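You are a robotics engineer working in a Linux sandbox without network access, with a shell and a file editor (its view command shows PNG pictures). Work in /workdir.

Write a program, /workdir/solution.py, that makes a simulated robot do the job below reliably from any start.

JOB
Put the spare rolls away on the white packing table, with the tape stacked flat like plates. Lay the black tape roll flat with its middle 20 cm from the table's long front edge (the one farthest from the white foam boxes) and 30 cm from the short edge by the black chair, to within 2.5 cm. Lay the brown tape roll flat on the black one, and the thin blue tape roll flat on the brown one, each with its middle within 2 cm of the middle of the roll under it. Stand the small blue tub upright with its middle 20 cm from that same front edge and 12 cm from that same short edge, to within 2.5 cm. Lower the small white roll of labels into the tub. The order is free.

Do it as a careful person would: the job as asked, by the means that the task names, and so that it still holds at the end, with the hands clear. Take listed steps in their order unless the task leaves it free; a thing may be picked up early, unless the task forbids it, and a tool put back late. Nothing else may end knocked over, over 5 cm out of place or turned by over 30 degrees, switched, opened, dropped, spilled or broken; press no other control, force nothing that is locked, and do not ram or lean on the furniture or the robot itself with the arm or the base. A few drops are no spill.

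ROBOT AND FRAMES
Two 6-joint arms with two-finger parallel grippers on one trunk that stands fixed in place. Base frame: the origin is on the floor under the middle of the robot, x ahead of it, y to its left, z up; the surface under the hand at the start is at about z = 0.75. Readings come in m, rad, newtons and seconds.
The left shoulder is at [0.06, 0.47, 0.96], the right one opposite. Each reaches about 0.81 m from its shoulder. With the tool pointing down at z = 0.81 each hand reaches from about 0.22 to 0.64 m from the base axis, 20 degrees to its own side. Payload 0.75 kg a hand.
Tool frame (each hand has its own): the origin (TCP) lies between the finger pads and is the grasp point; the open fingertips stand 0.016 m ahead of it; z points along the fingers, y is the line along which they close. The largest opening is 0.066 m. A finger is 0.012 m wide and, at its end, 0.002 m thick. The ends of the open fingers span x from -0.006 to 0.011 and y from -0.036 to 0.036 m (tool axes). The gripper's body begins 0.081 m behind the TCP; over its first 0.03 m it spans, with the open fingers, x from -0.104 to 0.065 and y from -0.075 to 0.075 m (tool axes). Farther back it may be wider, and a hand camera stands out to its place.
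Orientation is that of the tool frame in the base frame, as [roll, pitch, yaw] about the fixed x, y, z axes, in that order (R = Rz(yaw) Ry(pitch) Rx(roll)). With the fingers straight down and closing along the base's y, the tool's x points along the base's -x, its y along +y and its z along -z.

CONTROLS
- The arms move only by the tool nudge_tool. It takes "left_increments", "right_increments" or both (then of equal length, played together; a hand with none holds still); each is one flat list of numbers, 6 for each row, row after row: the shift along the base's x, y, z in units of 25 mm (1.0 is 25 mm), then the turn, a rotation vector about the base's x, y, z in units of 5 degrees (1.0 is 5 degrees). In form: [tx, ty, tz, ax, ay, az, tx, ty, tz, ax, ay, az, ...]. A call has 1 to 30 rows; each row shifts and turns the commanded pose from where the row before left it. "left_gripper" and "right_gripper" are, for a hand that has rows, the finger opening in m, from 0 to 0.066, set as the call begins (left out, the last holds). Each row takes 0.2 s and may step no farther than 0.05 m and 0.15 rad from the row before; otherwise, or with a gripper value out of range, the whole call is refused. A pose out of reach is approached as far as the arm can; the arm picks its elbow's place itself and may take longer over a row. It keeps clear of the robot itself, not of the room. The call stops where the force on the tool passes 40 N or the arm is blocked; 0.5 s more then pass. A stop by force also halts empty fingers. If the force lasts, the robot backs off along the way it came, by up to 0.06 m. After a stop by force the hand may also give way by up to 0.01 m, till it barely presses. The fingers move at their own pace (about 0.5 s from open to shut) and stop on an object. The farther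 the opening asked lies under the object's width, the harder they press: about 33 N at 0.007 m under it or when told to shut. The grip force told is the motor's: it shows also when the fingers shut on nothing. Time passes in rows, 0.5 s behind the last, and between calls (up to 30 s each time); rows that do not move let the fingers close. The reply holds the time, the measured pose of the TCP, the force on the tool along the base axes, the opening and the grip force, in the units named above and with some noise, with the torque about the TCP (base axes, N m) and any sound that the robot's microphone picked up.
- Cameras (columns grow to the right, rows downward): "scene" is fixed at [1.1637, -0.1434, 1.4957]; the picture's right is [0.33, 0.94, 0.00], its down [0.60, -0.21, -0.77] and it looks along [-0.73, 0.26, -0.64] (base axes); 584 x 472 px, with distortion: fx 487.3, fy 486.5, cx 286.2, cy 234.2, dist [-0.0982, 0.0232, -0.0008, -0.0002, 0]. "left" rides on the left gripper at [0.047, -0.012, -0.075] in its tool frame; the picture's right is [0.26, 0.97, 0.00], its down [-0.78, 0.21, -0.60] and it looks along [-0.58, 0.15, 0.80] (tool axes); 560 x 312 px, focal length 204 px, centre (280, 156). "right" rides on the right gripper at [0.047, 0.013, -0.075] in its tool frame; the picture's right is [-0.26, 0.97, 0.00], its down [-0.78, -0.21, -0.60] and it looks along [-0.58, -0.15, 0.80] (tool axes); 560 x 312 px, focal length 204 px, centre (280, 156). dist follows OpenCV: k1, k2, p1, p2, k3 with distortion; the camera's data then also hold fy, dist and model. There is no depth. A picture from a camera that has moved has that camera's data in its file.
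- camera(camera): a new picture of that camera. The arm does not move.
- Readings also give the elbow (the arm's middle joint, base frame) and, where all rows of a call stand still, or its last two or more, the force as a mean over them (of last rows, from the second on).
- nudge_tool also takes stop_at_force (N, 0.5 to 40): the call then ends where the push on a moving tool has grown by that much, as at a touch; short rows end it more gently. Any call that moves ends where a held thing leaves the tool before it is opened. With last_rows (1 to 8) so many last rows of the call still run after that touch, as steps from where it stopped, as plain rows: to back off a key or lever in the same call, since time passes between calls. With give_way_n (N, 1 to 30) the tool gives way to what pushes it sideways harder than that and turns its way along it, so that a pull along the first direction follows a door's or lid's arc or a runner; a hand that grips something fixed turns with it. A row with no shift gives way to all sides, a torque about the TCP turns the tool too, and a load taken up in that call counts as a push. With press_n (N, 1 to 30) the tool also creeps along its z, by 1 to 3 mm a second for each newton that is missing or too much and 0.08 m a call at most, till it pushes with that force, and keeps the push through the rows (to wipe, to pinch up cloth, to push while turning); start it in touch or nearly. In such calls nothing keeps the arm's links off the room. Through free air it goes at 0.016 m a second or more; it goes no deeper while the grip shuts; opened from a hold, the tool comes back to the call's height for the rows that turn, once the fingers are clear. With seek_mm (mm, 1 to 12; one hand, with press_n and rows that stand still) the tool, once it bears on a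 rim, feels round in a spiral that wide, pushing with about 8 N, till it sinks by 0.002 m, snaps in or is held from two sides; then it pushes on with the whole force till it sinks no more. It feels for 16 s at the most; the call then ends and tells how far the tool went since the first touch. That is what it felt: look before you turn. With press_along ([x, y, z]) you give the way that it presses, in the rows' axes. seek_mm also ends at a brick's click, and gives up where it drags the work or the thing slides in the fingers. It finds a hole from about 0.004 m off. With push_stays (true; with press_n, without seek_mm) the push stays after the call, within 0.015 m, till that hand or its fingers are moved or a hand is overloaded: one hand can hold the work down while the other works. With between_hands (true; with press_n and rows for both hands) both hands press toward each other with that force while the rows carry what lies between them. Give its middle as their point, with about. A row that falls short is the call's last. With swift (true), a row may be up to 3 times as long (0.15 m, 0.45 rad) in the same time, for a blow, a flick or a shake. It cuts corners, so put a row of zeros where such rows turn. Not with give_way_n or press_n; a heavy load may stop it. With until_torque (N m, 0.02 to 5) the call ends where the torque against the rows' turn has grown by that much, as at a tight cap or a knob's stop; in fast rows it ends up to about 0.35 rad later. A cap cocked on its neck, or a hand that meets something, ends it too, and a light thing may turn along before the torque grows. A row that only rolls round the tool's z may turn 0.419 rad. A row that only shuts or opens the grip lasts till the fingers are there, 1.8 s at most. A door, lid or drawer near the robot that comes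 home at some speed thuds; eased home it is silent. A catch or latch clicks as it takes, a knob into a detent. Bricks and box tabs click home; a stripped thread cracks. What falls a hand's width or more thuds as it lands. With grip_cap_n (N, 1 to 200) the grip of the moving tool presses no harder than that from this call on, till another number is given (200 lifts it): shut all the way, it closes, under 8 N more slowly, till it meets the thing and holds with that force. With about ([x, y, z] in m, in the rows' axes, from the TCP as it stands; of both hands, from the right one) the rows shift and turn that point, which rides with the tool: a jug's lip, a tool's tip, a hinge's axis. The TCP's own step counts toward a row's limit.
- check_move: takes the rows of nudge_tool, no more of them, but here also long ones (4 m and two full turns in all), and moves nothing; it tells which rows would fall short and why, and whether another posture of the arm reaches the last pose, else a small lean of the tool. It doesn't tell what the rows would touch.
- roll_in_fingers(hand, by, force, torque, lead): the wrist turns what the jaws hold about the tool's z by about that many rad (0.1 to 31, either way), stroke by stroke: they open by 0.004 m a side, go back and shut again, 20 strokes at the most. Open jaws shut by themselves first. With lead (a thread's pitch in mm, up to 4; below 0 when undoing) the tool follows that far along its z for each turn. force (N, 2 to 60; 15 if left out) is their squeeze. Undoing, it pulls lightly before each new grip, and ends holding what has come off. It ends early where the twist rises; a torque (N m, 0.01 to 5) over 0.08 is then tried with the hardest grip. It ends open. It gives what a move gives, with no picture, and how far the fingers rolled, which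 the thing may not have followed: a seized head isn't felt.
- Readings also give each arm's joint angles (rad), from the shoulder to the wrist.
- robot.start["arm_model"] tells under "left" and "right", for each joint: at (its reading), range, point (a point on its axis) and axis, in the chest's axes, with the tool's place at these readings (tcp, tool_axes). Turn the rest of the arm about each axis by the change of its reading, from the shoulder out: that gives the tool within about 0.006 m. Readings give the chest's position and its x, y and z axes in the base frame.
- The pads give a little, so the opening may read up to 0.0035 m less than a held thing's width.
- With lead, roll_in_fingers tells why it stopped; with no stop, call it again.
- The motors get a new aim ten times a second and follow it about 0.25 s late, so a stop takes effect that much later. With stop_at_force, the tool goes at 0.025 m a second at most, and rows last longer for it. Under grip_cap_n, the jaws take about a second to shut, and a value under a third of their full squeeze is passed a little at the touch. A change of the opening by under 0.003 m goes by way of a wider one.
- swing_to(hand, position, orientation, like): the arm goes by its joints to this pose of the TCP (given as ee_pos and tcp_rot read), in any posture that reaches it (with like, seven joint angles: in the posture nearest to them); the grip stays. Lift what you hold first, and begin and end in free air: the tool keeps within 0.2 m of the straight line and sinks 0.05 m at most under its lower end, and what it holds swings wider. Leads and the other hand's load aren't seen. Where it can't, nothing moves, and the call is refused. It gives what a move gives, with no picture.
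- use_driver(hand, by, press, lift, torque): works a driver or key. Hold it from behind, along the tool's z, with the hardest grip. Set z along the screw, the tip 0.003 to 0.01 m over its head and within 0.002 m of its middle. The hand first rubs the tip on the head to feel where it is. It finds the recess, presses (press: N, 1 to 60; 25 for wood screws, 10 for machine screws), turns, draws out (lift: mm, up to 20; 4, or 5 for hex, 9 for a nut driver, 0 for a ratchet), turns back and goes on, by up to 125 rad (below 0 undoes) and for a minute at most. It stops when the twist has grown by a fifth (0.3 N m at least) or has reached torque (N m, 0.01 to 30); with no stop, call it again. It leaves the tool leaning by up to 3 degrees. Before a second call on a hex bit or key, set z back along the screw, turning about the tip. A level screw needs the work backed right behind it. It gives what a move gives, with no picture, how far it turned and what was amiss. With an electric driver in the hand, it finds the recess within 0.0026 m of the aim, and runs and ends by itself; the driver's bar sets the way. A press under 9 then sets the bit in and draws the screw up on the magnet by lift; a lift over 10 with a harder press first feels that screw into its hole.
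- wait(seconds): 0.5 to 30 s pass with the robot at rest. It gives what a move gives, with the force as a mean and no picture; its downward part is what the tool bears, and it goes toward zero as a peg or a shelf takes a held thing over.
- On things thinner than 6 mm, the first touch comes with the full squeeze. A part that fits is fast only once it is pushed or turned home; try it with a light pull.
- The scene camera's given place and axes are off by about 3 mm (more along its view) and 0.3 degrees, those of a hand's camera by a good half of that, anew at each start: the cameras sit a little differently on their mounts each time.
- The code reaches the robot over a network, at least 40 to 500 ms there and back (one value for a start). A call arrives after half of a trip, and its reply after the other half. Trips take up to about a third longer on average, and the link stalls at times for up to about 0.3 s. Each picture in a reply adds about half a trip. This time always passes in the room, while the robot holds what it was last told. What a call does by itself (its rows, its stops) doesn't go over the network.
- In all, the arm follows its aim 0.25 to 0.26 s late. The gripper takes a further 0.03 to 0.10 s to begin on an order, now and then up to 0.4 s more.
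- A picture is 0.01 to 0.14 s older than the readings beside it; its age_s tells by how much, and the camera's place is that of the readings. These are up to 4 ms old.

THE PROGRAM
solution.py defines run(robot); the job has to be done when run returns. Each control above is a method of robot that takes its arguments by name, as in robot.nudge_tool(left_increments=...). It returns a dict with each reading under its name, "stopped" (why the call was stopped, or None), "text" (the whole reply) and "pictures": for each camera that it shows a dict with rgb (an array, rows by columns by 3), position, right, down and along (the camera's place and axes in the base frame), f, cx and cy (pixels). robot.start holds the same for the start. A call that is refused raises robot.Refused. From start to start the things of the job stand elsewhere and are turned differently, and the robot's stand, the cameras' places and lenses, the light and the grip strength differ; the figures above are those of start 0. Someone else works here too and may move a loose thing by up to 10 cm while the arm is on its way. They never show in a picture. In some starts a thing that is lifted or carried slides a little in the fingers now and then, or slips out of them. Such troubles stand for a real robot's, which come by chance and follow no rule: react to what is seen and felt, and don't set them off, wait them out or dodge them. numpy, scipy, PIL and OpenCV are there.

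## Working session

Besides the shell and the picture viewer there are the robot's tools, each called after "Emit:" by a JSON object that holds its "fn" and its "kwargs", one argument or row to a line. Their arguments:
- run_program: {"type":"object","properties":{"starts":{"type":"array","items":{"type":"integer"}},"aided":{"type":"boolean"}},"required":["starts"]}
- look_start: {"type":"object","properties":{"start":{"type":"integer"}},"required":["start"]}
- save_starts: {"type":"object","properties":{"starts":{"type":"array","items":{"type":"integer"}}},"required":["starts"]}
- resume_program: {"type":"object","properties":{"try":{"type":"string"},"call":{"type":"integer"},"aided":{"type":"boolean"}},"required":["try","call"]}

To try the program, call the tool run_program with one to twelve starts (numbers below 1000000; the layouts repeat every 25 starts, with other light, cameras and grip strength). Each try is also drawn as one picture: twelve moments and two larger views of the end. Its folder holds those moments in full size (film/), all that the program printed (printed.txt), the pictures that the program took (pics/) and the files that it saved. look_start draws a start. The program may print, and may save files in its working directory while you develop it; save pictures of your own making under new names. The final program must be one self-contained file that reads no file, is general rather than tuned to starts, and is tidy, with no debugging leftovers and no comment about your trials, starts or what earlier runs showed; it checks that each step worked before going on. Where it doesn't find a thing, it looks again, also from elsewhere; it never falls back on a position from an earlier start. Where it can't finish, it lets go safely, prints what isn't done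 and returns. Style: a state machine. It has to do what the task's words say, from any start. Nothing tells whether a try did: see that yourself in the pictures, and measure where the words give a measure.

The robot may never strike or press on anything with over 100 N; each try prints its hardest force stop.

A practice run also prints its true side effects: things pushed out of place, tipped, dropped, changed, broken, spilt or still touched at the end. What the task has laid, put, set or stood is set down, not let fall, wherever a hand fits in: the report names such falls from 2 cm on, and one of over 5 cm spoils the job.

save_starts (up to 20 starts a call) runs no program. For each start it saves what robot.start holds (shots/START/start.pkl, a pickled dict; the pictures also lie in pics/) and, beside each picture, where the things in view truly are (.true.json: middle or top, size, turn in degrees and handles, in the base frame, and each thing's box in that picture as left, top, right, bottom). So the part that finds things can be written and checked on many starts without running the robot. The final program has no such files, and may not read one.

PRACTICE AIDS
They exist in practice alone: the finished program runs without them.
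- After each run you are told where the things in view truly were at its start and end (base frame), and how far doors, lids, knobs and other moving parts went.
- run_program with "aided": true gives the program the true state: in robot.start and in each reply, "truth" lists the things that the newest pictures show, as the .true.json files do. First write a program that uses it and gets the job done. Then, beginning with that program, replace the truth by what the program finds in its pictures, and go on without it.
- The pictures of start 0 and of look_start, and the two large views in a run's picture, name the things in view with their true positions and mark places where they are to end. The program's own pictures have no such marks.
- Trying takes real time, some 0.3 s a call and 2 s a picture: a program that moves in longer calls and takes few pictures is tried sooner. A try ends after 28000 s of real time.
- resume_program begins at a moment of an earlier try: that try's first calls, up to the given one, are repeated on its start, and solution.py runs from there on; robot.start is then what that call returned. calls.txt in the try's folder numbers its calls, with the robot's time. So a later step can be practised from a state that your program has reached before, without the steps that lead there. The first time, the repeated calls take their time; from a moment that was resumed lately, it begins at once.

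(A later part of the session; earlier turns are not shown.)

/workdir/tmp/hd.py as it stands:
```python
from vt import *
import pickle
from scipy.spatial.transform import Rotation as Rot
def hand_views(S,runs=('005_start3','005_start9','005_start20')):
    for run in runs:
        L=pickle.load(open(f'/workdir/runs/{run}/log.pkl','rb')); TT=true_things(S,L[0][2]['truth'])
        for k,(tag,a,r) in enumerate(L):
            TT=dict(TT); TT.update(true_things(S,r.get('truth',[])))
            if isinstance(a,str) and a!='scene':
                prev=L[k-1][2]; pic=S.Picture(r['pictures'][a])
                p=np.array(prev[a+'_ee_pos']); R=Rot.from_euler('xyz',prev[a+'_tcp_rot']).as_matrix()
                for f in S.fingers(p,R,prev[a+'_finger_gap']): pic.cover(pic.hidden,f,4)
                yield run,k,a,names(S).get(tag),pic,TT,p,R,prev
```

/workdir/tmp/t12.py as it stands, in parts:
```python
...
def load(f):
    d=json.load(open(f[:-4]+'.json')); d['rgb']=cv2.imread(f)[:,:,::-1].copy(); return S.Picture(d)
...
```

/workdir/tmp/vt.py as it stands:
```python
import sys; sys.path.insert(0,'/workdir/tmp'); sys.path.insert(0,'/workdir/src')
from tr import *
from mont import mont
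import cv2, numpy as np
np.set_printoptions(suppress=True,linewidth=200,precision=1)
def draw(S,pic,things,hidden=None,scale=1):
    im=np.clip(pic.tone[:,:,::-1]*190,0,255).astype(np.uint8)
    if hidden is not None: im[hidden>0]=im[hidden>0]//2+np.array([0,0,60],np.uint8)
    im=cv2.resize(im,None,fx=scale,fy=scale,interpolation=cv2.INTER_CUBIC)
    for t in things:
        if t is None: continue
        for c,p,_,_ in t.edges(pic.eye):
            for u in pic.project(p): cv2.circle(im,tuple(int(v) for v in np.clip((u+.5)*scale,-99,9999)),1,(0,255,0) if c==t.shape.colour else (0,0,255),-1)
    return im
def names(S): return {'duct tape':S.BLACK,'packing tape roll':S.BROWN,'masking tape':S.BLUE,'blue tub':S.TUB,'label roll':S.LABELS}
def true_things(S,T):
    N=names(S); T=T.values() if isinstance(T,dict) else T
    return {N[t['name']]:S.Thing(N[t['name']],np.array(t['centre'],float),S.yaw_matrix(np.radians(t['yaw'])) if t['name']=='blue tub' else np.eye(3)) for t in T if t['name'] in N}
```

```bash
cd /workdir && cat src/d_plan.py
```

```text
# ---------------------------------------------------------------- planning

HOVER = 0.1         # how far back along the fingers a grasp begins
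CARRY_GAP = 0.025   # kept between a carried thing and all else
OPENING = {BLACK: 0.046, BROWN: 0.044, BLUE: 0.046, TUB: 0.036, LABELS: WIDE_OPEN}
GRIP_DEPTH = {BLACK: 0.016, BROWN: 0.016, BLUE: 0.003, TUB: 0.013, LABELS: 0.012}


@cache
def grasps(shape):
    """Tool poses in a thing's frame: across the labels, or on the wall of a tape roll or the tub."""
    top = UP * (shape.height / 2 - GRIP_DEPTH[shape])
    tilts = turn_about(1, np.pi + np.radians(np.arange(-50, 51, 10)))
    if shape is LABELS:
        holds = [frame(yaw_matrix(a), top) for a in np.radians(np.arange(0, 360, 15))]
    else:
        holds = []
        for angle in np.radians(np.arange(0, 360, 15 if shape.is_round else 90)):
            axes = yaw_matrix(angle)
            out = axes[:, 1]
            taper = abs(out[:2]) @ shape.taper / shape.height
            wall = abs(out[:2]) @ shape.straight + shape.radius - shape.wall / 2 - taper * GRIP_DEPTH[shape]
            holds += [frame(axes @ turn_about(0, -taper) @ yaw_matrix(side), top + wall * out)
                      for side in (0, np.pi)]
    return (np.array(holds)[:, None] @ frame(tilts, np.zeros(3))).reshape(-1, 4, 4)


def hand_points(opening):
    """Points on the outside of the fingers, and on the underside of the hand, in the tool frame."""
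    parts = np.linspace(0, 1, 4)[:, None]
    flanks = [FINGER_WEDGE[a] + parts * (FINGER_WEDGE[b] - FINGER_WEDGE[a]) for a, b in ((2, 5), (3, 6))]
    finger = np.vstack([*flanks, FINGER_WEDGE[7:9], FINGER_KNUCKLE[[2, 9]]])
    body = [grid([-0.03, 0.03], np.linspace(-0.075, 0.075, 5), [-0.08]),
            grid([-0.104, -0.07, 0.065], [-0.03, 0.03], [-0.08, -0.13])]
    return np.vstack(on_both_fingers(finger, opening)), np.vstack(body)


@dataclass
class Surroundings:
    """What a hand or a carried thing must keep clear of."""
    things: list
    clutter: np.ndarray     # distance from unknown things over the table's grid

    def without(self, *shapes):
        return replace(self, things=[thing for thing in self.things if thing.shape not in shapes])

    def from_solids(self, points):
        outside = np.maximum(PLATFORM[0] - UP - points, points - PLATFORM[1])
        gaps = [np.linalg.norm(np.maximum(outside, 0), axis=-1)]
        return np.min(gaps + [thing.distance(points, hollow=False) for thing in self.things], 0)

    def from_clutter(self, points):
        """Unknown things are taken for heaps that rise from their outline."""
        cells = (points[..., :2] - np.array(SEARCH_AREA)[:, 0]) / CELL
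        flat = map_coordinates(self.clutter, np.moveaxis(cells, -1, 0), order=1, mode="nearest")
        return np.maximum(flat, 0.7 * (points[..., 2] - TABLE_Z - 0.02 + flat))

    def crowding(self, poses, opening):
        """How tight it is for the hand at these poses; infinite where it would touch."""
        fingers, body = (placed_at(poses, points) for points in hand_points(opening))
        hand = np.concatenate([fingers, body], -2)
        gap = np.minimum(self.from_solids(hand).min(-1), body[..., 2].min(-1) - TABLE_Z - 0.008)
        cost = 2 * ramp(gap, 0.03, 0.004) ** 2 + ramp(self.from_clutter(hand).min(-1), 0.025, -0.01) ** 2
        return np.where((gap < 0.004) | (fingers[..., 2].min(-1) < TABLE_Z - 0.002), np.inf, cost)


@dataclass
class Goal:
    """Where the middle of a shape's foot is to rest, and on or in which thing."""
    shape: Shape
    foot: np.ndarray
    under: Thing = None
    final: bool = True
    best_yaw: float = None

    @classmethod
    def upon(cls, shape, under):
        rise = TUB_FLOOR - TUB.height / 2 if under.shape is TUB else under.shape.height / 2
        return cls(shape, under.centre + UP * rise, under)

    def pose(self, yaw):
        return frame(yaw_matrix(yaw), self.foot + UP * self.shape.height / 2)

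    def thing(self, yaw=0.0):
        return standing(self.shape, self.foot, self.foot[2], yaw)


def pick_costs(arm, thing, around):
    """The cost of each grasp of a thing."""
    poses = thing.pose @ grasps(thing.shape)
    cost = arm.strain(poses)
    cost += 0.3 * np.minimum(arm.strain(shifted(poses, 0.06 * UP)), 5)
    cost += 0.3 * np.minimum(arm.strain(backed_off(poses, HOVER)), 5)
    able = np.isfinite(cost)
    opening = OPENING[thing.shape]
    cost[able] += np.maximum(around.crowding(poses[able], opening),
                             around.crowding(backed_off(poses[able], 0.05), opening))
    return cost


def place_costs(arm, goal, holds, start, around):
    """Yaws at the goal, and the cost of each hold with each yaw; start holds the tool's poses before."""
    yaws = np.radians(np.arange(0, 360, 10))
    poses = goal.pose(yaws) @ holds[:, None]
    rise = 0.11 if goal.under and goal.under.shape is TUB else 0.04
    cost = arm.strain(poses) + 0.5 * arm.strain(shifted(poses, rise * UP))
    twisted = abs(arm.joints_for(poses)[..., 5] - arm.joints_for(start)[:, None, 5])
    cost += np.where(twisted < 2.0, 0.15 * twisted ** 2, np.inf)
    if goal.best_yaw is not None:
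        cost += np.sin(yaws - goal.best_yaw) ** 2
    if goal.under and goal.under.shape is TUB:
        across = abs(poses[..., :3, 1] @ goal.under.axes[:, 1])
        cost += np.where(across < 0.3, 10 * across ** 2, np.inf)
    if goal.under:
        around = around.without(goal.under.shape)
    if not goal.shape.is_round:
        gap = around.from_solids(placed_at(goal.pose(yaws), Thing(goal.shape, np.zeros(3)).hull())).min(-1)
        cost += np.where(gap > 0.004, 2 * ramp(gap, 0.03, 0.004) ** 2, np.inf)
    able = np.isfinite(cost)
    cost[able] += around.crowding(poses[able], OPENING[goal.shape])
    return yaws, cost


@dataclass
class Move:
    """One thing to be taken from where it is to a goal."""
    arm: Arm
    thing: Thing
    goal: Goal
    hold: np.ndarray    # the tool's pose in the thing's frame
    yaw: float          # of the thing at the goal
    cost: float

    @property
    def grasp(self):
        return self.thing.pose @ self.hold

    @property
    def place(self):
        return self.goal.pose(self.yaw) @ self.hold


def plan_move(arms, thing, goal, around, failed=()):
    """The easiest way for one of the arms, unlike the failed grasps, or None."""
    around = around.without(thing.shape)
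    moves = []
    for arm in arms:
        pick = pick_costs(arm, thing, around)
        holds, pick = grasps(thing.shape)[np.isfinite(pick)], pick[np.isfinite(pick)]
        if not len(holds):
            continue
        start = thing.pose @ holds
        for grasp in failed:
            pick += 0.6 * ramp(np.linalg.norm(start - grasp, axis=(1, 2)), 1.0, 0.2)
        yaws, cost = place_costs(arm, goal, holds, start, around)
        cost += pick[:, None]
        i, j = np.unravel_index(np.argmin(cost), cost.shape)
        if np.isfinite(cost[i, j]):
            moves.append(Move(arm, thing, goal, holds[i], yaws[j], cost[i, j]))
    return min(moves, key=lambda move: move.cost, default=None)


def free_spots(shape, table, around, keep_free, cost):
    """Goals on bare table for a thing that has to wait, the cheapest first and well spread."""
    spots = grid(*(np.arange(low, high, 0.02) for low, high in SEARCH_AREA), [TABLE_Z])
    around = replace(around, things=around.without(shape).things + keep_free)
    room = np.min([table.margin(spots) + 0.01, around.from_clutter(spots),
                   around.from_solids(spots + 0.02 * UP)], 0) - shape.extent
    spots, room = spots[room > 0.02], room[room > 0.02]
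    chosen = []
    for spot in spots[np.argsort(cost(spots) - 2 * np.minimum(room, 0.05))]:
        if all(np.linalg.norm(spot - other) > 0.07 for other in chosen):
            chosen.append(spot)
    return [Goal(shape, spot, final=False) for spot in chosen[:6]]


def route(move, around):
    """A low way for the loaded hand that ends above the goal, round or over what stands between."""
    start, end = move.arm.pose, move.place
    way = (end - start)[:3, 3] * [1, 1, 0]
    load = placed_at(np.linalg.inv(move.hold), Thing(move.thing.shape, np.zeros(3)).hull()[::3])
    points = np.vstack([load, *hand_points(move.arm.gap)])
    parts = np.linspace(0, 1, int(np.linalg.norm(way) / 0.025) + 4)
    lifts = np.arange(0, 0.25, 0.01)
    routes = []
    for swerve in np.array([0, 0.2, -0.2, 0.4, -0.4]):
        poses = shifted(poses_between(start, end, parts),
                        np.outer(swerve * np.sin(np.pi * parts), np.cross(UP, way)))
        lowest = placed_at(poses, points)[..., 2].min(-1)
        poses = shifted(poses, np.outer(TABLE_Z + CARRY_GAP - lowest, UP))
        swept = placed_at(shifted(poses[:, None], np.outer(lifts, UP)), points)
        blocked = np.minimum(around.from_solids(swept), around.from_clutter(swept) + 0.01).min(-1) < CARRY_GAP
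        lift = maximum_filter1d(np.max(blocked * (lifts + 0.01), 1), 3)
        poses = shifted(poses, np.outer(lift, UP))
        cost = lift.mean() + 0.03 * abs(swerve) + 0.02 * np.minimum(move.arm.strain(poses), 5).max()
        routes.append((cost, poses))
    return min(routes, key=lambda route: route[0])[1]
```

```bash
cd /workdir && cat src/e_job.py && cat src/dev.py && cat tmp/dev.sh tmp/brief.sh tmp/sub.py
```

```text
# ---------------------------------------------------------------- the job

ORDER = (BLACK, BROWN, TUB, LABELS, BLUE)
ON_TABLE = {BLACK: (0.20, 0.30), TUB: (0.20, 0.12)}     # from the front edge and the short edge
SUPPORT = {BROWN: BLACK, BLUE: BROWN, LABELS: TUB}
ALLOWED_MISS = {BLACK: 0.016, TUB: 0.018, BROWN: 0.014, BLUE: 0.014}
MOST_TRIES = 8          # to move one thing
MOST_SET_DOWNS = 6      # with one grip


def lies_over(other, thing):
    """Whether other has to go before thing can be lifted."""
    above = other.hull()[other.hull()[:, 2] > thing.top - 0.012]
    above[:, 2] = thing.centre[2]
    return rests_on(other, thing) or (other.top > thing.top and other.lean + other.foot > TABLE_Z + 0.02
                                      and np.any(thing.distance(above, hollow=False) < -0.004))


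class Job:
    """The state machine. Each state does one step, checks it and returns the next state."""

    def __init__(self, robot):
        self.robot = robot
        self.arms = [Arm(robot, side) for side in ("left", "right")]
        self.things = {}        # all that rest, by shape
        self.table = None
        self.clutter = np.ones((1, 1))
        self.move = None
        self.held = None        # the shape in the hand
        self.set_downs = 0
        self.tries = Counter()
        self.failed_grasps = []

    # -- seeing

    def others(self, shape):
        return [thing for thing in self.things.values() if thing.shape is not shape]

    def surroundings(self):
        return Surroundings(list(self.things.values()), self.clutter)

    def in_hand(self):
        return self.move.thing.at(self.move.arm.pose @ np.linalg.inv(self.move.hold))

    def scene_picture(self):
        picture = Picture(self.robot.camera(camera="scene")["pictures"]["scene"])
        for arm in self.arms:
            for part in arm.body_parts():
                picture.cover(picture.hidden, part, 3)
        return picture

    def scene_changed(self):
        """Look whether something was moved while the arm was on its way."""
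        picture = self.scene_picture()
        if self.held:
            picture.cover(picture.hidden, self.in_hand().hull(), 6)
        seen = [shape for shape, thing in self.things.items()
                if thing.shown and in_view(picture, thing, self.others(shape)) > 0.5]
        found = find_things(picture, seen, self.things)
        changed = changes(self.things, found)
        self.things = {shape: thing if shape in changed else self.things[shape]
                       for shape, thing in found.items()}
        return bool(changed)

    def look(self, arm, picture=None):
        """A hand camera's picture, after the arm was calibrated on the known things in it."""
        picture = picture or arm.picture()
        reach = 0.016 if arm.sightings else 0.04
        pairs = []
        for shape, known in self.things.items():
            others = self.others(shape)
            near = np.linalg.norm(known.centre - picture.eye) < 0.4
            if near and known.shown and known.lean < 0.1 and in_view(picture, known, others) > 0.45:
                seen = fit_close_up(picture, known, others, flat_shifts(reach, 0.004), 0.012, 0.06)
                if seen.quality > 0.65 and seen.offset_from(known.centre) < 1.2 * reach:
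                    pairs.append((seen, known))
        arm.calibrate(picture, pairs)
        return picture

    def locate(self, picture, known):
        """Where a hand camera's picture shows a resting thing, or None if it is not about there."""
        freedom = (0.01, 0.15) if known.lean > 0.1 else (0.003, 0.008)
        seen = fit_close_up(picture, known, self.others(known.shape), flat_shifts(0.02, 0.004), *freedom)
        return seen if seen.quality > 0.5 and seen.offset_from(known.centre) < 0.02 else None

    def grip_is_right(self):
        shape = self.move.thing.shape
        width = 2 * shape.radius if shape is LABELS else shape.wall
        return -0.007 < self.move.arm.gap - width < 0.006

    def check_hold(self):
        """Measure how the thing sits in the fingers. The picture taken, or None if it is gone."""
        move, arm = self.move, self.move.arm
        picture = arm.picture()
        tool, guess = arm.pose, self.in_hand()
        slides = grid(np.arange(-0.012, 0.013, 0.004), [0.0], np.arange(-0.008, 0.025, 0.004)) @ tool[:3, :3].T
        seen = fit_close_up(picture, guess, [], np.zeros((1, 3)), 0.0015, 0.02)
        if seen.quality < 0.7:
            for pivot in np.radians([0, 12, -12, 25, -25]):
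                turned = guess.moved(turn(pivot * tool[:3, 1]), tool[:3, 3])
                slid = fit_close_up(picture, turned, [], slides, 0.004, 0.08)
                seen = slid if slid.quality > seen.quality + 0.05 else seen
        if seen.quality > FOUND:
            move.hold = np.linalg.inv(seen.pose) @ tool
        if not self.grip_is_right() or (self.held is TUB and seen.quality < DOUBTFUL):
            return None
        picture.cover(picture.hidden, self.in_hand().hull(), 4)
        return picture

    # -- knowing what is left to do

    def goal_for(self, shape):
        """Where a shape is to end, or None while what it is to rest on is not in place."""
        if shape in ON_TABLE:
            goal = Goal(shape, self.table.spot(*ON_TABLE[shape]))
            if shape is TUB and LABELS in self.things:
                ends = np.array([goal.foot, self.things[LABELS].centre])
                ways = min((ends - arm.shoulder for arm in self.arms), key=lambda w: np.linalg.norm(w, axis=1).max())
                goal.best_yaw = np.arctan2(ways[0, 1], ways[0, 0]) + np.pi / 2
            return goal
        return Goal.upon(shape, self.things[SUPPORT[shape]]) if self.is_placed(SUPPORT[shape]) else None

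    def is_placed(self, shape):
        thing, goal = self.things.get(shape), self.table and self.goal_for(shape)
        if not thing or not goal:
            return False
        if shape is LABELS:
            return rests_on(thing, goal.under)
        return (thing.lean < 0.1 and abs(thing.foot - goal.foot[2]) < 0.012
                and thing.offset_from(goal.foot) < ALLOWED_MISS[shape])

    def on_top_of(self, thing):
        return [other for other in self.others(thing.shape) if lies_over(other, thing)]

    def in_the_way(self, goal):
        """The things that take up the room at a goal."""
        room = standing(goal.shape, goal.foot, goal.foot[2] + 0.004, self.table.yaw + np.pi / 2)
        points = np.vstack([room.hull(), room.hull() * [1, 1, 0] + UP * room.centre[2], room.centre])
        return [other for other in self.others(goal.shape)
                if not (goal.under and other.centre[2] <= goal.under.centre[2] and other.foot < goal.under.foot + 0.002
                        and (other.shape is goal.under.shape or other.top < goal.foot[2]))
                and min(other.distance(points, hollow=False).min(), room.distance(other.hull(), hollow=False).min()) < 0.008]

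    def plan(self, thing, goal):
        poses = [thing]
        if thing.shape.is_round and thing.lean > 1.2:
            poses.append(replace(thing, axes=thing.axes * [1, -1, -1]))
        moves = (plan_move(self.arms, pose, goal, self.surroundings(), self.failed_grasps) for pose in poses)
        return min(filter(None, moves), key=lambda move: move.cost, default=None)

    def waiting_spots(self, shape, near):
        """Free places close to some points that leave the goals free."""
        keep_free = [Goal(s, self.table.spot(*spot)).thing(yaw) for s, spot in ON_TABLE.items()
                     for yaw in (0, np.pi / 2) if s is not shape]
        return free_spots(shape, self.table, self.surroundings(), keep_free,
                          lambda spots: sum(np.linalg.norm(spots - point, axis=1) ** 2 for point in near) ** 0.5)

    def plan_aside(self, thing, goal=None):
        """A move to a free spot; with a goal, to one from which that goal can then be reached."""
        near = [thing.centre] + ([goal.foot] * 2 if goal else [])
        for spot in self.waiting_spots(thing.shape, near):
            move = self.plan(thing, spot)
            if move and (not goal or self.plan(spot.thing(move.yaw), goal)):
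                return move
        return None

    def possible_moves(self):
        """Moves straight to a goal first, then those that make one possible."""
        may_move = [shape for shape in ORDER if shape in self.things and self.tries[shape] < MOST_TRIES]
        due = [(self.things[shape], self.goal_for(shape)) for shape in may_move
               if self.goal_for(shape) and not self.is_placed(shape)]
        for thing, goal in due:
            if not self.on_top_of(thing) + self.in_the_way(goal):
                yield self.plan(thing, goal) or self.plan_aside(thing, goal)
        for thing, goal in due:
            close = [other for other in self.others(thing.shape) if not self.is_placed(other.shape)
                     and other.distance(thing.hull(), hollow=False).min() < 0.05]
            for other in self.on_top_of(thing) + self.in_the_way(goal) or close:
                while self.on_top_of(other):
                    other = max(self.on_top_of(other), key=lambda upper: upper.top)
                if other.shape in may_move:
                    yield self.plan_aside(other)

    def aim_held(self, goals):
        """Take the first of the goals at which the hand can set down what it holds."""
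        move = self.move
        for goal in goals:
            if goal and not self.in_the_way(goal):
                yaws, cost = place_costs(move.arm, goal, move.hold[None], move.arm.pose[None], self.surroundings())
                if np.isfinite(cost.min()):
                    move.goal, move.yaw = goal, yaws[np.argmin(cost)]
                    return True
        return False

    def unseen(self):
        return [shape for shape in SHAPES if shape not in self.things or not self.things[shape].shown]

    # -- the states

    def survey(self):
        """With the arms parked, find the things and the table."""
        for arm in self.arms:
            if not (arm.park() or arm.park()):
                return self.finish
        for _ in range(2):
            picture = self.scene_picture()
            self.things = find_things(picture, SHAPES, self.things)
            self.table = self.table or find_table(picture, self.things.values())
            if self.table:
                self.clutter = find_clutter(picture, self.table, self.things.values())
                if not self.unseen():
                    return self.choose
        return self.search

    def search(self):
        """Look with the hand cameras for what the scene camera does not show."""
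        missing = self.unseen()
        for arm in self.arms:
            for waist, out in ((0.9, 0.3), (1.1, 0.48), (0.55, 0.48), (0.2, 0.3)):
                if self.table and not missing:
                    break
                arm.travel(arm.pointing_down(-arm.outward * waist, out, TRAVEL_Z))
                picture = self.look(arm)
                found = find_things(picture, missing, self.things)
                for shape in [shape for shape in missing if shape in found]:
                    if found[shape].shown and found[shape].quality > FOUND:
                        self.things[shape] = replace(found[shape], shown=0.0)
                        missing.remove(shape)
                self.table = self.table or find_table(picture, self.things.values())
            arm.park()
        return self.choose if self.table else self.finish

    def choose(self):
        self.move = next(filter(None, self.possible_moves()), None)
        if not self.move:
            return self.finish
        self.tries[self.move.thing.shape] += 1
        return self.approach

    def approach(self):
        move = self.move
        view = shifted(backed_off(move.grasp, HOVER), 0.025 * move.grasp[:3, 0])
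        arrived = move.arm.grip(OPENING[move.thing.shape]) and move.arm.travel(view)
        return self.descend if arrived and not self.scene_changed() else self.withdraw

    def descend(self):
        """Bring the fingers round the thing, with a look before each stage and one at the end."""
        move, arm = self.move, self.move.arm
        shape = move.thing.shape
        tips_above = (GRIP_DEPTH[shape] + 0.03) / max(-move.hold[2, 2], 0.5)
        for _ in range(7):
            seen = self.locate(self.look(arm), self.things[shape])
            if not seen:
                return self.withdraw
            move.thing = seen
            aside, across, ahead = arm.miss(move.grasp) @ move.grasp[:3, :3]
            in_line = max(abs(aside), abs(across)) < (0.003 if shape is LABELS else 0.005)
            if in_line and abs(ahead) < 0.004:
                return self.grip
            if ahead > tips_above + 0.01 or (not in_line and ahead > 0.02):
                moved = arm.settle(backed_off(move.grasp, tips_above))
            else:
                moved = arm.go(move.grasp, pace=0.01, free=False)
                moved = moved and arm.miss(move.grasp) @ move.grasp[:3, 2] < 0.009 and arm.settle(move.grasp)
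            if not moved:
                break
        self.failed_grasps.append(move.grasp)
        return self.withdraw

    def grip(self):
        move, arm = self.move, self.move.arm
        arm.grip(0.0)
        if not self.grip_is_right():
            self.failed_grasps.append(move.grasp)
            return self.release
        centred = shifted(arm.pose, arm.pose[:3, 1] * (arm.miss(move.grasp) @ arm.pose[:3, 1]))
        move.hold = np.linalg.inv(move.thing.pose) @ centred
        self.held, self.set_downs = move.thing.shape, 0
        del self.things[self.held]
        return self.lift

    def lift(self):
        arm = self.move.arm
        arm.go(shifted(arm.pose, UP * 0.03), pace=0.01)
        return self.carry if self.check_hold() else self.lost

    def carry(self):
        """Take the thing to its goal or, if that is no longer fit for it, to a free spot."""
        move = self.move
        self.set_downs += 1
        goals = [self.goal_for(self.held) if move.goal.final else move.goal]
        if self.set_downs > MOST_SET_DOWNS / 2 or not self.aim_held(goals):
            spots = self.waiting_spots(self.held, [self.in_hand().centre])
            if self.set_downs > MOST_SET_DOWNS or not self.aim_held(spots):
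                return self.put_back
        arrived = move.arm.go(*route(move, self.surroundings()), pace=0.03)
        if not arrived:
            return self.carry if self.check_hold() else self.lost
        return self.align

    def align(self):
        """Above the goal, check the grip and what the thing is to rest on."""
        move, arm = self.move, self.move.arm
        picture = self.check_hold()
        if not picture:
            return self.lost
        if self.scene_changed():
            return self.carry
        under = move.goal.under
        if under and in_view(self.look(arm, picture), under, self.others(under.shape)) > 0.3:
            seen = self.locate(picture, under)
            if seen:
                move.goal = Goal.upon(self.held, seen)
        above = under.top if under else TABLE_Z
        if not arm.settle(shifted(move.place, UP * (above + 0.014 - move.goal.foot[2]))):
            return self.rise
        return self.lower

    def lower(self):
        """Go down in small steps till the hand falls behind its aim: the thing then rests."""
        move, arm = self.move, self.move.arm
        for height in (0.005, -0.002, -0.007, -0.012, -0.017):
            target = shifted(move.place, UP * height)
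            moved = arm.go(target, pace=0.008, free=False)
            if not self.grip_is_right():
                return self.lost
            if height < 0 and -arm.miss(target)[2] > 0.004 or not moved:
                return self.check_rest if -arm.miss(move.place)[2] < 0.012 else self.rise
        return self.rise

    def rise(self):
        """The thing did not come to rest where it should: lift it and look again."""
        move, arm = self.move, self.move.arm
        top = move.goal.under.top if move.goal.under else TABLE_Z
        arm.go(shifted(arm.pose, UP * max(top + 0.03 - self.in_hand().foot, 0.015)), pace=0.01)
        if not self.check_hold():
            return self.lost
        self.scene_changed()
        return self.carry

    def check_rest(self):
        """Before letting go of a tape roll, measure with the scene camera where it lies."""
        move, arm = self.move, self.move.arm
        if move.goal.final and self.held in TAPES and self.set_downs < 3:
            goal = self.goal_for(self.held)
            seen = fit_near(self.scene_picture(), move.goal.thing(), self.others(self.held), 0.025)
            if seen.quality > SURE and seen.shown > 0.5 and seen.offset_from(goal.foot) > 0.007:
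                self.set_downs += 1
                move.goal.foot = move.goal.foot + (goal.foot - seen.centre) * [1, 1, 0]
                arm.go(shifted(arm.pose, UP * 0.012), pace=0.008)
                return self.lower if arm.settle(shifted(move.place, UP * 0.012)) else self.rise
        return self.release

    def put_back(self):
        """There is no place for the thing: take it back to where it was picked up."""
        move, arm = self.move, self.move.arm
        move.goal = Goal(self.held, move.thing.centre - UP * (move.thing.centre[2] - move.thing.foot), final=False)
        above = shifted(move.grasp, UP * max(arm.pose[2, 3] - move.grasp[2, 3], 0.02))
        arm.go(above)
        arm.go(shifted(move.grasp, -0.003 * UP), pace=0.008, free=False)
        return self.release

    def release(self):
        move, arm = self.move, self.move.arm
        if self.held:
            self.things[self.held] = move.goal.thing(move.yaw)
            self.held = None
        arm.grip(OPENING[move.thing.shape])
        return self.withdraw

    def lost(self):
        """The thing slipped out; the next survey looks for it."""
        self.held = None
        self.move.arm.grip(OPENING[self.move.thing.shape])
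        return self.withdraw

    def withdraw(self):
        arm = self.move.arm
        if arm.pose[2, 3] < TRAVEL_Z - 0.08:
            arm.go(backed_off(arm.pose, 0.06), pace=0.015)
        return self.survey

    def finish(self):
        for shape in ORDER:
            if not self.is_placed(shape):
                why = "is not in its place" if shape in self.things and self.table else "or the table was not found"
                print(f"Not done: the {shape.name} {why}.")
        return None


def run(robot):
    job = Job(robot)
    state = job.survey
    while state:
        state = state()


# ======================================================== development hooks
import pickle, time as _time, traceback
np.set_printoptions(suppress=True, linewidth=200, precision=1)
_NAMES = {'duct tape': BLACK, 'packing tape roll': BROWN, 'masking tape': BLUE, 'blue tub': TUB, 'label roll': LABELS}
_D = dict(t=0.0, truth={}, n=0, pics=0, log=[])
class _Robot:
    def __init__(s, robot):
        s.r = robot; s.start = robot.start; s.note(robot.start)
    def note(s, r):
        _D['t'] = r.get('time_s', _D['t'])
        for t in r.get('truth', []) or []:
            if t['name'] in _NAMES: _D['truth'][_NAMES[t['name']]] = t
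    def nudge_tool(s, **k):
        r = s.r.nudge_tool(**k); s.note(r); _D['n'] += 1; _D['last'] = r
        if r['stopped']: print('   STOPPED call', _D['n'], r['stopped'])
        for line in r['text'].splitlines():
            if 'sound' in line.lower() or 'heard' in line.lower(): print('   SOUND call', _D['n'], line)
        return r
    def wait(s, **k):
        r = s.r.wait(**k); s.note(r); _D['n'] += 1
        return r
    def camera(s, **k):
        r = s.r.camera(**k); s.note(r); _D['n'] += 1
        return r
def _err(t):
    tr = _D['truth'].get(t.shape)
    return f"{t.shape.colour} q{t.quality:.2f} s{t.shown:.2f} l{np.degrees(t.lean):.0f} " + (str((t.centre - tr['centre']) * 1000) + f" tl{tr['tilt']}" if tr else str(t.centre * 1000))
def _wrap(cls, name, after):
    f = getattr(cls, name)
    def g(self, *a, **k):
        r = f(self, *a, **k); after(self, r, *a, **k); return r
    g.__name__ = name
    setattr(cls, name, g)
def _draw(pic, things, tag):
    im = np.clip(pic.tone[:, :, ::-1] * 190, 0, 255).astype(np.uint8)
    im[pic.hidden > 0] = im[pic.hidden > 0] // 4 * 3 + np.array([0, 0, 50], np.uint8)
    for t in things:
        if t is None: continue
        for u in pic.project(edge_table(pic, t)[1]): cv2.circle(im, tuple(int(v) for v in np.clip(u + .5, -99, 9999)), 1, (0, 255, 0), -1)
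    cv2.imwrite(f"d{_D['n']:03d}_{tag}.jpg", im)
_wrap(Arm, 'go', lambda s, r, *p, **k: print(f"     go#{_D['n']} miss", s.miss(p[-1]) * 1000, 'F', np.array(_D['last'][s.side + '_force']), f'gap {s.gap*1000:.1f}', '' if k.get('free', True) else 'contact?'))
_wrap(Arm, 'calibrate', lambda s, r, pic, pairs: print('     calib', [f"{a.shape.colour} {a.quality:.2f} {np.linalg.norm(a.centre-b.centre)*1000:.0f}" for a, b in pairs], np.degrees(s.errors[:6]), s.errors[6:] * 1000))
def _loc(s, r, pic, known):
    print(f"     locate#{_D['n']}", _err(r) if r else None, (r.centre - known.centre) * 1000 if r else ''); _draw(pic, [r or known], 'loc')
_wrap(Job, 'locate', _loc)
_fcu = fit_close_up
def fit_close_up(pic, *a):
    r = _fcu(pic, *a); _D['qs'] = (_D['qs'] if _D.get('fit', [0])[0] is pic else []) + [r.quality]; _D['fit'] = (pic, r); return r
def _hold(s, r):
    pic, fit = _D['fit']; fit = replace(s.in_hand(), quality=max(_D['qs'][-6:] if len(_D['qs']) else [0]), shown=fit.shown); print(f"     hold#{_D['n']}", bool(r), np.round(_D['qs'], 2).tolist(), _err(fit), np.linalg.inv(s.move.hold)[:3, 3] * 1000, np.degrees(np.linalg.inv(s.move.hold)[:2, 2]), f'gap {s.move.arm.gap*1000:.1f}'); _draw(pic, [fit], 'hold')
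_wrap(Job, 'check_hold', _hold)
_ft = find_things
def find_things(pic, shapes, last):
    r = _ft(pic, shapes, last)
    print(f"     find#{_D['n']}", ' | '.join(_err(r[s]) if s in r else s.colour + ' MISSING' for s in shapes), [s.colour for s in changes(last, r)]); _draw(pic, r.values(), 'find')
    return r
_drive = Arm.drive
def drive(s, path, free=True):
    b = (s.joints.copy(), s.heading.copy(), s.sag.copy(), s.solve(s.aim))
    r = _drive(s, path, free)
    _D['log'].append((s.side, free, r, *b, np.array(path), s.joints.copy(), s.heading.copy(), s.solve(s.aim), s.gap))
    return r
Arm.drive = drive
def run(robot):
    job = Job(_Robot(robot)); state = job.survey
    try:
        while state:
            t0 = _time.process_time(); name = state.__name__
            print(f"{_D['t']:.0f}s #{_D['n']} {name}")
            state = state()
            if name == 'choose' and job.move:
                m = job.move; print('   ', m.thing.shape.name, m.arm.side, 'final' if m.goal.final else 'ASIDE', f'cost {m.cost:.2f} tilt {np.degrees(np.arccos(-m.grasp[2,2])):.0f}', m.thing.centre * 1000, m.goal.foot * 1000)
    except Exception:
        traceback.print_exc(); print(traceback.format_exc())
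    pickle.dump(_D['log'], open('joints.pkl', 'wb'))
cat /workdir/src/[a-z]_*.py > /workdir/tmp/sol.py; cat /workdir/tmp/sol.py /workdir/src/dev.py > /workdir/solution.py
grep -v -e '^     go' -e '^     calib' $1/printed.txt | grep -v -E '^[0-9]+s #[0-9]+ (choose|descend|grip|lift|withdraw|release|check_rest|lower|align)$' | sed -e 's/ tl0//g; s/ l0//g' | cut -c1-230
def sub(f,a,b,n=1):
    f='/workdir/src/'+f; s=open(f).read(); assert a in s,(f,a); open(f,'w').write(s.replace(a,b) if n==0 else s.replace(a,b,n))
```

```bash
cd /workdir && python - <<'E'
s=open('src/dev.py').read()
s=s.replace("import pickle, time as _time, traceback\n","import pickle, time as _time, traceback, builtins\n_LOG = open('log.txt', 'w')\ndef print(*a):\n    builtins.print(*a, file=_LOG, flush=True)\n    if str(a[0]).startswith(('Not done', 'Traceback')): builtins.print(*a)\n")
s=s.replace("traceback.print_exc(); print(traceback.format_exc())","print(traceback.format_exc())")
open('src/dev.py','w').write(s)
s=open('tmp/brief.sh').read().replace('printed.txt','log.txt');open('tmp/brief.sh','w').write(s)
E
ls runs; ls runs/007_start3 | head -30
cat > tmp/fr.py <<'E'
import pickle,glob,numpy as np,sys
np.set_printoptions(suppress=True,linewidth=200,precision=1)
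for f in sorted(glob.glob(sys.argv[1]+'/joints.pkl')):
    L=pickle.load(open(f,'rb'))
    print(f,len(L))
    for (side,free,ok,j0,h0,s0,a0,path,j1,h1,a1,gap) in L:
        if not ok or not free: continue
        d=path[-1]-j0
        if abs(d).max()<0.06:
            print(side[0],'want',d*1000,'daim',(a1-a0)*1000,'got',(j1-j0)*1000,'lag0',(a0-j0)*1000,'lag1',(a1-j1)*1000)
E
python tmp/fr.py 'runs/007_start3' | head -40
```

```text
003_start14
004_start0
005_start20
005_start3
005_start9
006_start0
007_start24
007_start3
007_start9
calls.txt
d005_find.jpg
d009_find.jpg
d010_loc.jpg
d013_loc.jpg
d016_loc.jpg
d019_hold.jpg
d021_hold.jpg
d022_find.jpg
d025_hold.jpg
d032_find.jpg
d037_find.jpg
d038_loc.jpg
d041_loc.jpg
d044_loc.jpg
d047_hold.jpg
d049_hold.jpg
d050_find.jpg
d061_find.jpg
d062_find.jpg
d065_find.jpg
d072_find.jpg
d073_loc.jpg
d075_loc.jpg
d078_loc.jpg
d082_loc.jpg
d085_hold.jpg
d087_hold.jpg
d088_find.jpg
d099_find.jpg
runs/007_start3/joints.pkl 90
l want [-1.2 -6.5 -3.1  8.6 -0.4  0.6] daim [ -1.2 -46.5 -21.1  10.6  -0.4   0.6] got [ 13.  -18.9  -4.9   8.1  -3.9  18.3] lag0 [ 1.8 13.5  5.9  8.6 -4.4  2.6] lag1 [-12.5 -14.1 -10.3  11.1  -0.8 -15.1]
r want [  7.5  -9.5   8.  -20.7 -12.6  10.4] daim [ 13.5 -49.5   8.  -24.7 -12.6  14.4] got [  3.6 -23.7  10.5 -19.2 -13.4   2.9] lag0 [  4.5  10.5  17.  -18.7 -16.6   8.4] lag1 [ 14.5 -15.3  14.4 -24.2 -15.9  19.9]
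l want [-1.6  8.  10.7  6.8  0.6 -2.9] daim [-1.6 48.  28.7  6.8  0.6 -6.9] got [ 0.1  8.6 18.2  4.2 -9.5  5.1] lag0 [ -3.9 -19.4 -13.8  15.7 -11.5  -5.7] lag1 [ -5.6  20.   -3.3  18.3  -1.4 -17.6]
l want [  4.4  -5.8 -13.   -3.7   4.2   1.5] daim [  6.   0. -18.  -4.   8.   0.] got [-0.  -4.  -9.2  0.2  3.2 -4.1] lag0 [ -7.2 -25.8 -16.3  14.7   2.8 -16.1] lag1 [ -1.2 -21.8 -25.   10.5   7.5 -12. ]
l want [  0.   23.  -11.5  -1.8  34.3   4.6] daim [ -0.   43.  -20.5  -1.8  38.3   6.6] got [ -0.2  10.5 -16.5  -0.2  41.6   4. ] lag0 [ -1.   -4.9 -44.5  12.2  22.5  -2.6] lag1 [ -0.8  27.6 -48.6  10.6  19.2  -0. ]
l want [-31.5   5.8  58.6   0.6 -34.2 -29.7] daim [-37.5   5.8  58.6   0.6 -34.2 -33.7] got [-26.4  10.1  59.8   0.1 -37.5 -17.8] lag0 [-26.1  26.9  15.8  13.8 -15.2 -26. ] lag1 [-37.2  22.6  14.7  14.3 -11.9 -41.9]
l want [  2.9  -9.8 -12.6   2.7   6.5 -12. ] daim [  8.9  -9.8 -12.6   6.7  14.5 -16. ] got [  4.8  -5.5  -4.3   6.3  -4.9 -19.2] lag0 [ -1.8 -16.1 -46.5  15.    4.5 -12.7] lag1 [  2.3 -20.3 -54.8  15.4  23.9  -9.5]
l want [ -1.7  -8.1 -12.3   1.1   7.6  -1.6] daim [-0. -0.  0.  0.  8. -0.] got [ -0.1  -8.1 -11.7  -0.2   8.6   0.1] lag0 [  0.6 -28.4 -67.2  12.5  23.5  -7.1] lag1 [  0.7 -20.3 -55.5  12.8  22.9  -7.2]
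l want [-12.6   6.5  43.   -3.7 -22.7  -8. ] daim [-18.6   6.5  43.   -3.7 -30.7 -12. ] got [ -6.7   4.8  41.6   0.6 -22.6  -9.1] lag0 [-13.5  23.7   9.2  13.5  -0.3 -24.2] lag1 [-25.4  25.4  10.7   9.2  -8.4 -27.1]
l want [ 15.9  -5.9 -27.3   2.1   9.7  17.2] daim [ 21.9  -5.9 -27.3   6.1  17.7  21.2] got [ 16.9  -4.8 -27.6   3.7  13.6  21.2] lag0 [ -9.5 -20.5 -34.6  11.3   1.3  -9.9] lag1 [ -4.5 -21.7 -34.2  13.7   5.5  -9.8]
l want [ -9.1   2.6  22.1  -1.4  -6.3 -13.9] daim [-15.1   2.6  22.1  -1.4 -14.3 -17.9] got [-6.2  1.2 17.2  0.5 -8.8 -8.3] lag0 [-13.7  20.9   5.9  12.3  -0.8 -23.8] lag1 [-22.7  22.3  10.8  10.4  -6.3 -33.4]
r want [ 10.5  22.1  42.1  -8.8 -20.6   2.1] daim [ 16.5  62.1  60.1 -12.8 -20.6   6.1] got [ 15.   10.7  35.2 -13.7 -18.9   4.2] lag0 [  0.8 -19.1 -39.3  -5.5  19.6   3.5] lag1 [  2.2  32.3 -14.3  -4.6  17.9   5.4]
r want [-4.5 11.4  6.9  4.9 -1.7 -2.1] daim [-10.5  11.4   6.9   8.9  -1.7  -6.1] got [-6.   8.1  5.1  3.2 -3.2 -6.2] lag0 [  2.2  32.3 -14.3  -4.6  17.9   5.4] lag1 [ -2.3  35.5 -12.5   1.1  19.4   5.5]
r want [  4.9 -13.  -10.6  -6.8   7.7   5.2] daim [6. 0. 0. 0. 8. 0.] got [ 2.4 -1.5 -1.5 -3.8  0.8  3.2] lag0 [  2.6 -17.5 -41.   -9.7  27.1  14.7] lag1 [  6.2 -16.  -39.6  -5.9  34.3  11.5]
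r want [  2.5 -11.5  -9.1  -3.    6.9   2. ] daim [  2.5 -11.5  -9.1  -3.    6.9   2. ] got [  2.4 -10.1  -7.3  -0.8   9.6   2. ] lag0 [  6.2 -16.  -39.6  -5.9  34.3  11.5] lag1 [  6.4 -17.4 -41.3  -8.2  31.6  11.6]
r want [  1.  -10.4 -12.  -16.8   2.9  20.9] daim [  1.  -50.4 -30.  -16.8  10.9  20.9] got [  2.6 -11.4 -10.  -13.9  -4.1  21.1] lag0 [ 17.7  32.7  -1.3 -54.8 -16.   65.4] lag1 [ 16.2  -6.3 -21.3 -57.8  -1.   65.3]
r want [  3.7 -39.2  -3.1   6.4 -10.4  -2.7] daim [  9.7 -79.2 -21.1  10.4 -18.4  -6.7] got [  7.9 -56.   -3.1   2.4 -12.8   5.7] lag0 [ 13.5  -0.2  12.8 -25.2 -12.2  28.9] lag1 [ 15.4 -23.4  -5.3 -17.2 -17.7  16.5]
r want [ 4.7  3.8  0.5 -8.5 -1.5  3. ] daim [10.7 43.8  0.5 -8.5 -1.5  7. ] got [  4.8  -2.1 -11.   -7.8   4.9  -0.7] lag0 [  6.7 -19.2 -43.6 -25.2  29.6  16.9] lag1 [ 12.7  26.6 -32.1 -25.9  23.2  24.7]
r want [-1.3 -4.7 -9.1 -0.5  8.5  1.2] daim [ 0.  0.  0.  0.  8. -0.] got [-0.8 -4.6 -9.1 -2.4  3.7  2.8] lag0 [  5.5 -18.  -41.2 -26.4  23.7  25.9] lag1 [  6.3 -13.4 -32.1 -24.   28.   23.1]
r want [  3.6 -12.7  39.7 -18.3 -52.8  14.1] daim [  9.6 -12.7  57.7 -22.3 -60.8  18.1] got [  1.6  -7.3  40.2  -8.2 -41.6   0.6] lag0 [  8.4  -1.5  -7.9 -33.2   5.7  32.2] lag1 [ 16.3  -6.8   9.5 -47.3 -13.5  49.7]
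r want [  2.   -5.4  -0.6 -10.1 -11.2  13.5] daim [  2.   -5.4  -0.6 -10.1 -11.2  13.5] got [  4.4  -6.3   1.1 -13.   -8.8  13.9] lag0 [ 16.3  -6.8   9.5 -47.3 -13.5  49.7] lag1 [ 13.9  -6.    7.9 -44.4 -15.9  49.3]
r want [  9.6 -21.9  -1.4  11.6   2.5  -7.4] daim [ 15.6 -61.9  -1.4  11.6   2.5  -7.4] got [  9.1 -38.8   0.6  11.3   8.1  -5.6] lag0 [ 24.8   7.9  13.8 -26.5  -1.   33.7] lag1 [ 31.4 -15.1  11.8 -26.2  -6.6  31.9]
l want [ -1.   -6.9 -20.6   1.6   8.   -2.4] daim [  0.  -0. -18.  -0.   8.  -4.] got [ 1.  -2.7 -8.3 -1.2  0.3  0.5] lag0 [ -3.7 -26.5 -55.   11.8  25.5  -9.7] lag1 [ -4.7 -23.8 -64.6  13.   33.2 -14.3]
l want [ 15.2  -4.3  38.  -12.4 -43.7  18. ] daim [ 21.2 -44.3  38.  -16.4 -43.7  18. ] got [ 14.5   0.5  36.2 -10.7 -37.3  14.6] lag0 [ -2.6  37.5 -16.5  13.2   3.9  -3.3] lag1 [  4.2  -7.3 -14.7   7.5  -2.4   0.1]
l want [ 0.7 -4.8  1.8 -1.7 -6.4  3.4] daim [ 0.7 -4.8  1.8 -1.7 -6.4  3.4] got [  1.5  -0.9  10.1  -1.9 -12.3   0.1] lag0 [  4.2  -7.3 -14.7   7.5  -2.4   0.1] lag1 [  3.4 -11.2 -22.9   7.7   3.4   3.5]
```

```bash
cd /workdir && ls runs/007_start3/pics | head -12; cat tmp/t12.py | head -20; head -12 runs/007_start3/calls.txt | cut -c1-200; df -h . | tail -1; grep -n -i -B1 -A3 "STOPPED" runs/007_start3/printed.txt | cut -c1-400
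```

```text
000_left.json
000_left.png
000_right.json
000_right.png
000_scene.json
000_scene.png
006_scene.json
006_scene.png
012_scene.json
012_scene.png
013_left.json
013_left.png
from vt import *
import sol as S, json
def load(f):
    d=json.load(open(f[:-4]+'.json')); d['rgb']=cv2.imread(f)[:,:,::-1].copy(); return S.Picture(d)
ims=[]
for n in (114,116,119):
    p=load(f'/workdir/runs/006_start0/pics/{n}_right.png')
    r,g,b=np.moveaxis(p.tone,2,0); w=(r-b)/(r+b+.1)
    print(n); print(' '.join(f'{v*100:3.0f}' for v in p.light[20:230:6,279])); print(' '.join(f'{v*100:3.0f}' for v in w[20:230:6,279]))
    ims+= [draw(S,p,[]),cv2.cvtColor(np.clip(128+w*1500,0,255).astype('uint8'),cv2.COLOR_GRAY2BGR),cv2.cvtColor((p.masks[4]*255).astype('uint8'),cv2.COLOR_GRAY2BGR)]
from hd import hand_views
for run,k,h,sh,p,TT,*_ in hand_views(S):
    if sh is S.LABELS and (run[-2:],k) in (('t3',20),('t9',64),('20',57)):
        r,g,b=np.moveaxis(p.tone,2,0); w=(r-b)/(r+b+.1)
        ims+= [draw(S,p,[]),cv2.cvtColor(np.clip(128+w*1500,0,255).astype('uint8'),cv2.COLOR_GRAY2BGR),cv2.cvtColor((p.masks[4]*255).astype('uint8'),cv2.COLOR_GRAY2BGR)]
mont(ims,3,'m.png',scale=.7)
1 4.2 s nudge_tool
2 5.0 s nudge_tool
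3 10.7 s nudge_tool
4 11.4 s nudge_tool
5 11.5 s camera
6 17.6 s nudge_tool
7 22.2 s nudge_tool
8 23.6 s nudge_tool
9 23.6 s camera
10 24.6 s camera
11 26.2 s nudge_tool
12 27.0 s nudge_tool
/dev/vda        252G  1.7G   80G   2% /
29-     find#22 brown q0.91 s1.00 l0 [ 0.6 -7.3 -0. ] tl0 | blue q0.72 s0.88 l0 [ 0.  -8.4  0.5] tl0 | navy q0.65 s1.00 l0 [ 1.1 -6.5 -0. ] tl0 []
30:   STOPPED call 23 stopped in row 5 (left hand): the held thing left the tool; the commanded pose is now the measured one
31-     go#23 miss [-0.7  1.7 -6.7] F [-0.6 -0.2  1.3] gap 0.0 
32-40s #23 rise
33-     go#24 miss [ 0.6 -1.4  4.9] F [ 1.  -0.1 -9. ] gap 0.0 
```

```bash
cd /workdir && grep -rh -i "stopped" runs/*/printed.txt | cut -c1-260 | sort | uniq -c | sort -rn | head; sed -n 25,45p runs/007_start3/printed.txt | cut -c1-200
```

```text
      4 cam left ['stopped', 'text', 'taken', 'truth', 'pictures'] 0.6
      2 cam left ['stopped', 'text', 'taken', 'truth', 'pictures'] 1.0
      1 stopped in row 13 (left hand): the force on the tool changed by as much as was asked; the commanded pose now lies on the row's line, as far along as the tool got
      1 set left t 20.8 cmd [0.4509 0.1348 0.768 ] err [-2.9  1.  24.4] [-1.1  0.6 -0. ] F [2.1, -2.2, 1.4] gap 0.0174 32.9 stopped in row 13 (left hand): the force on the tool changed by as much as was asked; the commanded pose now lies on the row's line, as far alon
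      1 left hand would fall short: row 1 (row 1: the arm is stretched; short by 0.206 m and 0.0 rad; no clear posture reaches the last pose from here) dict_keys(['stopped', 'text', 'left hand would fall short', 'truth', 'pictures'])
      1 dict_keys(['stopped', 'text', 'time_s', 'left_ee_pos', 'left_tcp_rot', 'left_force', 'left_ft_torque', 'left_finger_gap', 'left_grasp_force', 'left_joint angles', 'left_elbow', 'right_ee_pos', 'right_tcp_rot', 'right_force', 'right_ft_torque', 'right_finger_ga
      1 cam scene ['stopped', 'text', 'taken', 'truth', 'pictures'] 1.4
      1 cam scene ['stopped', 'text', 'taken', 'truth', 'pictures'] 1.3
      1 cam scene ['stopped', 'text', 'taken', 'truth', 'pictures'] 1.0
      1 cam left ['stopped', 'text', 'taken', 'truth', 'pictures'] 0.7
33s #19 carry
     go#20 miss [ 4.7 -1.8  5.7] F [-11.2  16.1  -2.6] gap 18.5 
36s #20 align
     hold#21 True [0.14, 0.8, 0.83, 0.81, 0.3, 0.36] black q0.83 s0.50 l6 [-2.1 -6.8  0.8] tl6 [-0.4 46.1 27.3] [0.5 6.4] gap 18.5
     find#22 brown q0.91 s1.00 l0 [ 0.6 -7.3 -0. ] tl0 | blue q0.72 s0.88 l0 [ 0.  -8.4  0.5] tl0 | navy q0.65 s1.00 l0 [ 1.1 -6.5 -0. ] tl0 []
   STOPPED call 23 stopped in row 5 (left hand): the held thing left the tool; the commanded pose is now the measured one
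     go#23 miss [-0.7  1.7 -6.7] F [-0.6 -0.2  1.3] gap 0.0 
40s #23 rise
     go#24 miss [ 0.6 -1.4  4.9] F [ 1.  -0.1 -9. ] gap 0.0 
     hold#25 False [0.08, 0.78, 0.79, 0.8, 0.11, 0.78] black q0.80 s0.60 l1 [-2.3 -6.9  1.7] tl0 [ 2.5 45.  57. ] [1.6 7.3] gap 0.0
40s #25 lost
43s #26 withdraw
     go#27 miss [ 2.4  1.2 -0.5] F [ 1.4 -0.9 -8.8] gap 45.8 
44s #27 survey
     go#28 miss [ 0.3 -0.7  0.8] F [-10.2  15.1  -6.9] gap 45.8 
     go#31 miss [ 1.  -0.2 -0.6] F [-0.3 11.   4.7] gap 45.8 
     find#32 black q0.84 s0.93 l0 [ 0.  -7.1 -0. ] tl0 | brown q0.89 s1.00 l0 [ 0.6 -7.3 -0. ] tl0 | blue q0.73 s0.87 l0 [ 0.  -8.4  0.5] tl0 | navy q0.64 s1.00 l0 [ 0.4 -6.9 -0. ] tl0 | paper q0.90 s
54s #32 choose
    brown tape roll left final cost 0.09 tilt 10 [291.6 -73.3 774. ] [388.   86.9 798. ]
54s #32 approach
     go#36 miss [-0.2  0.2  3.5] F [ 0.8 -2.2  4.6] gap 43.4 
```

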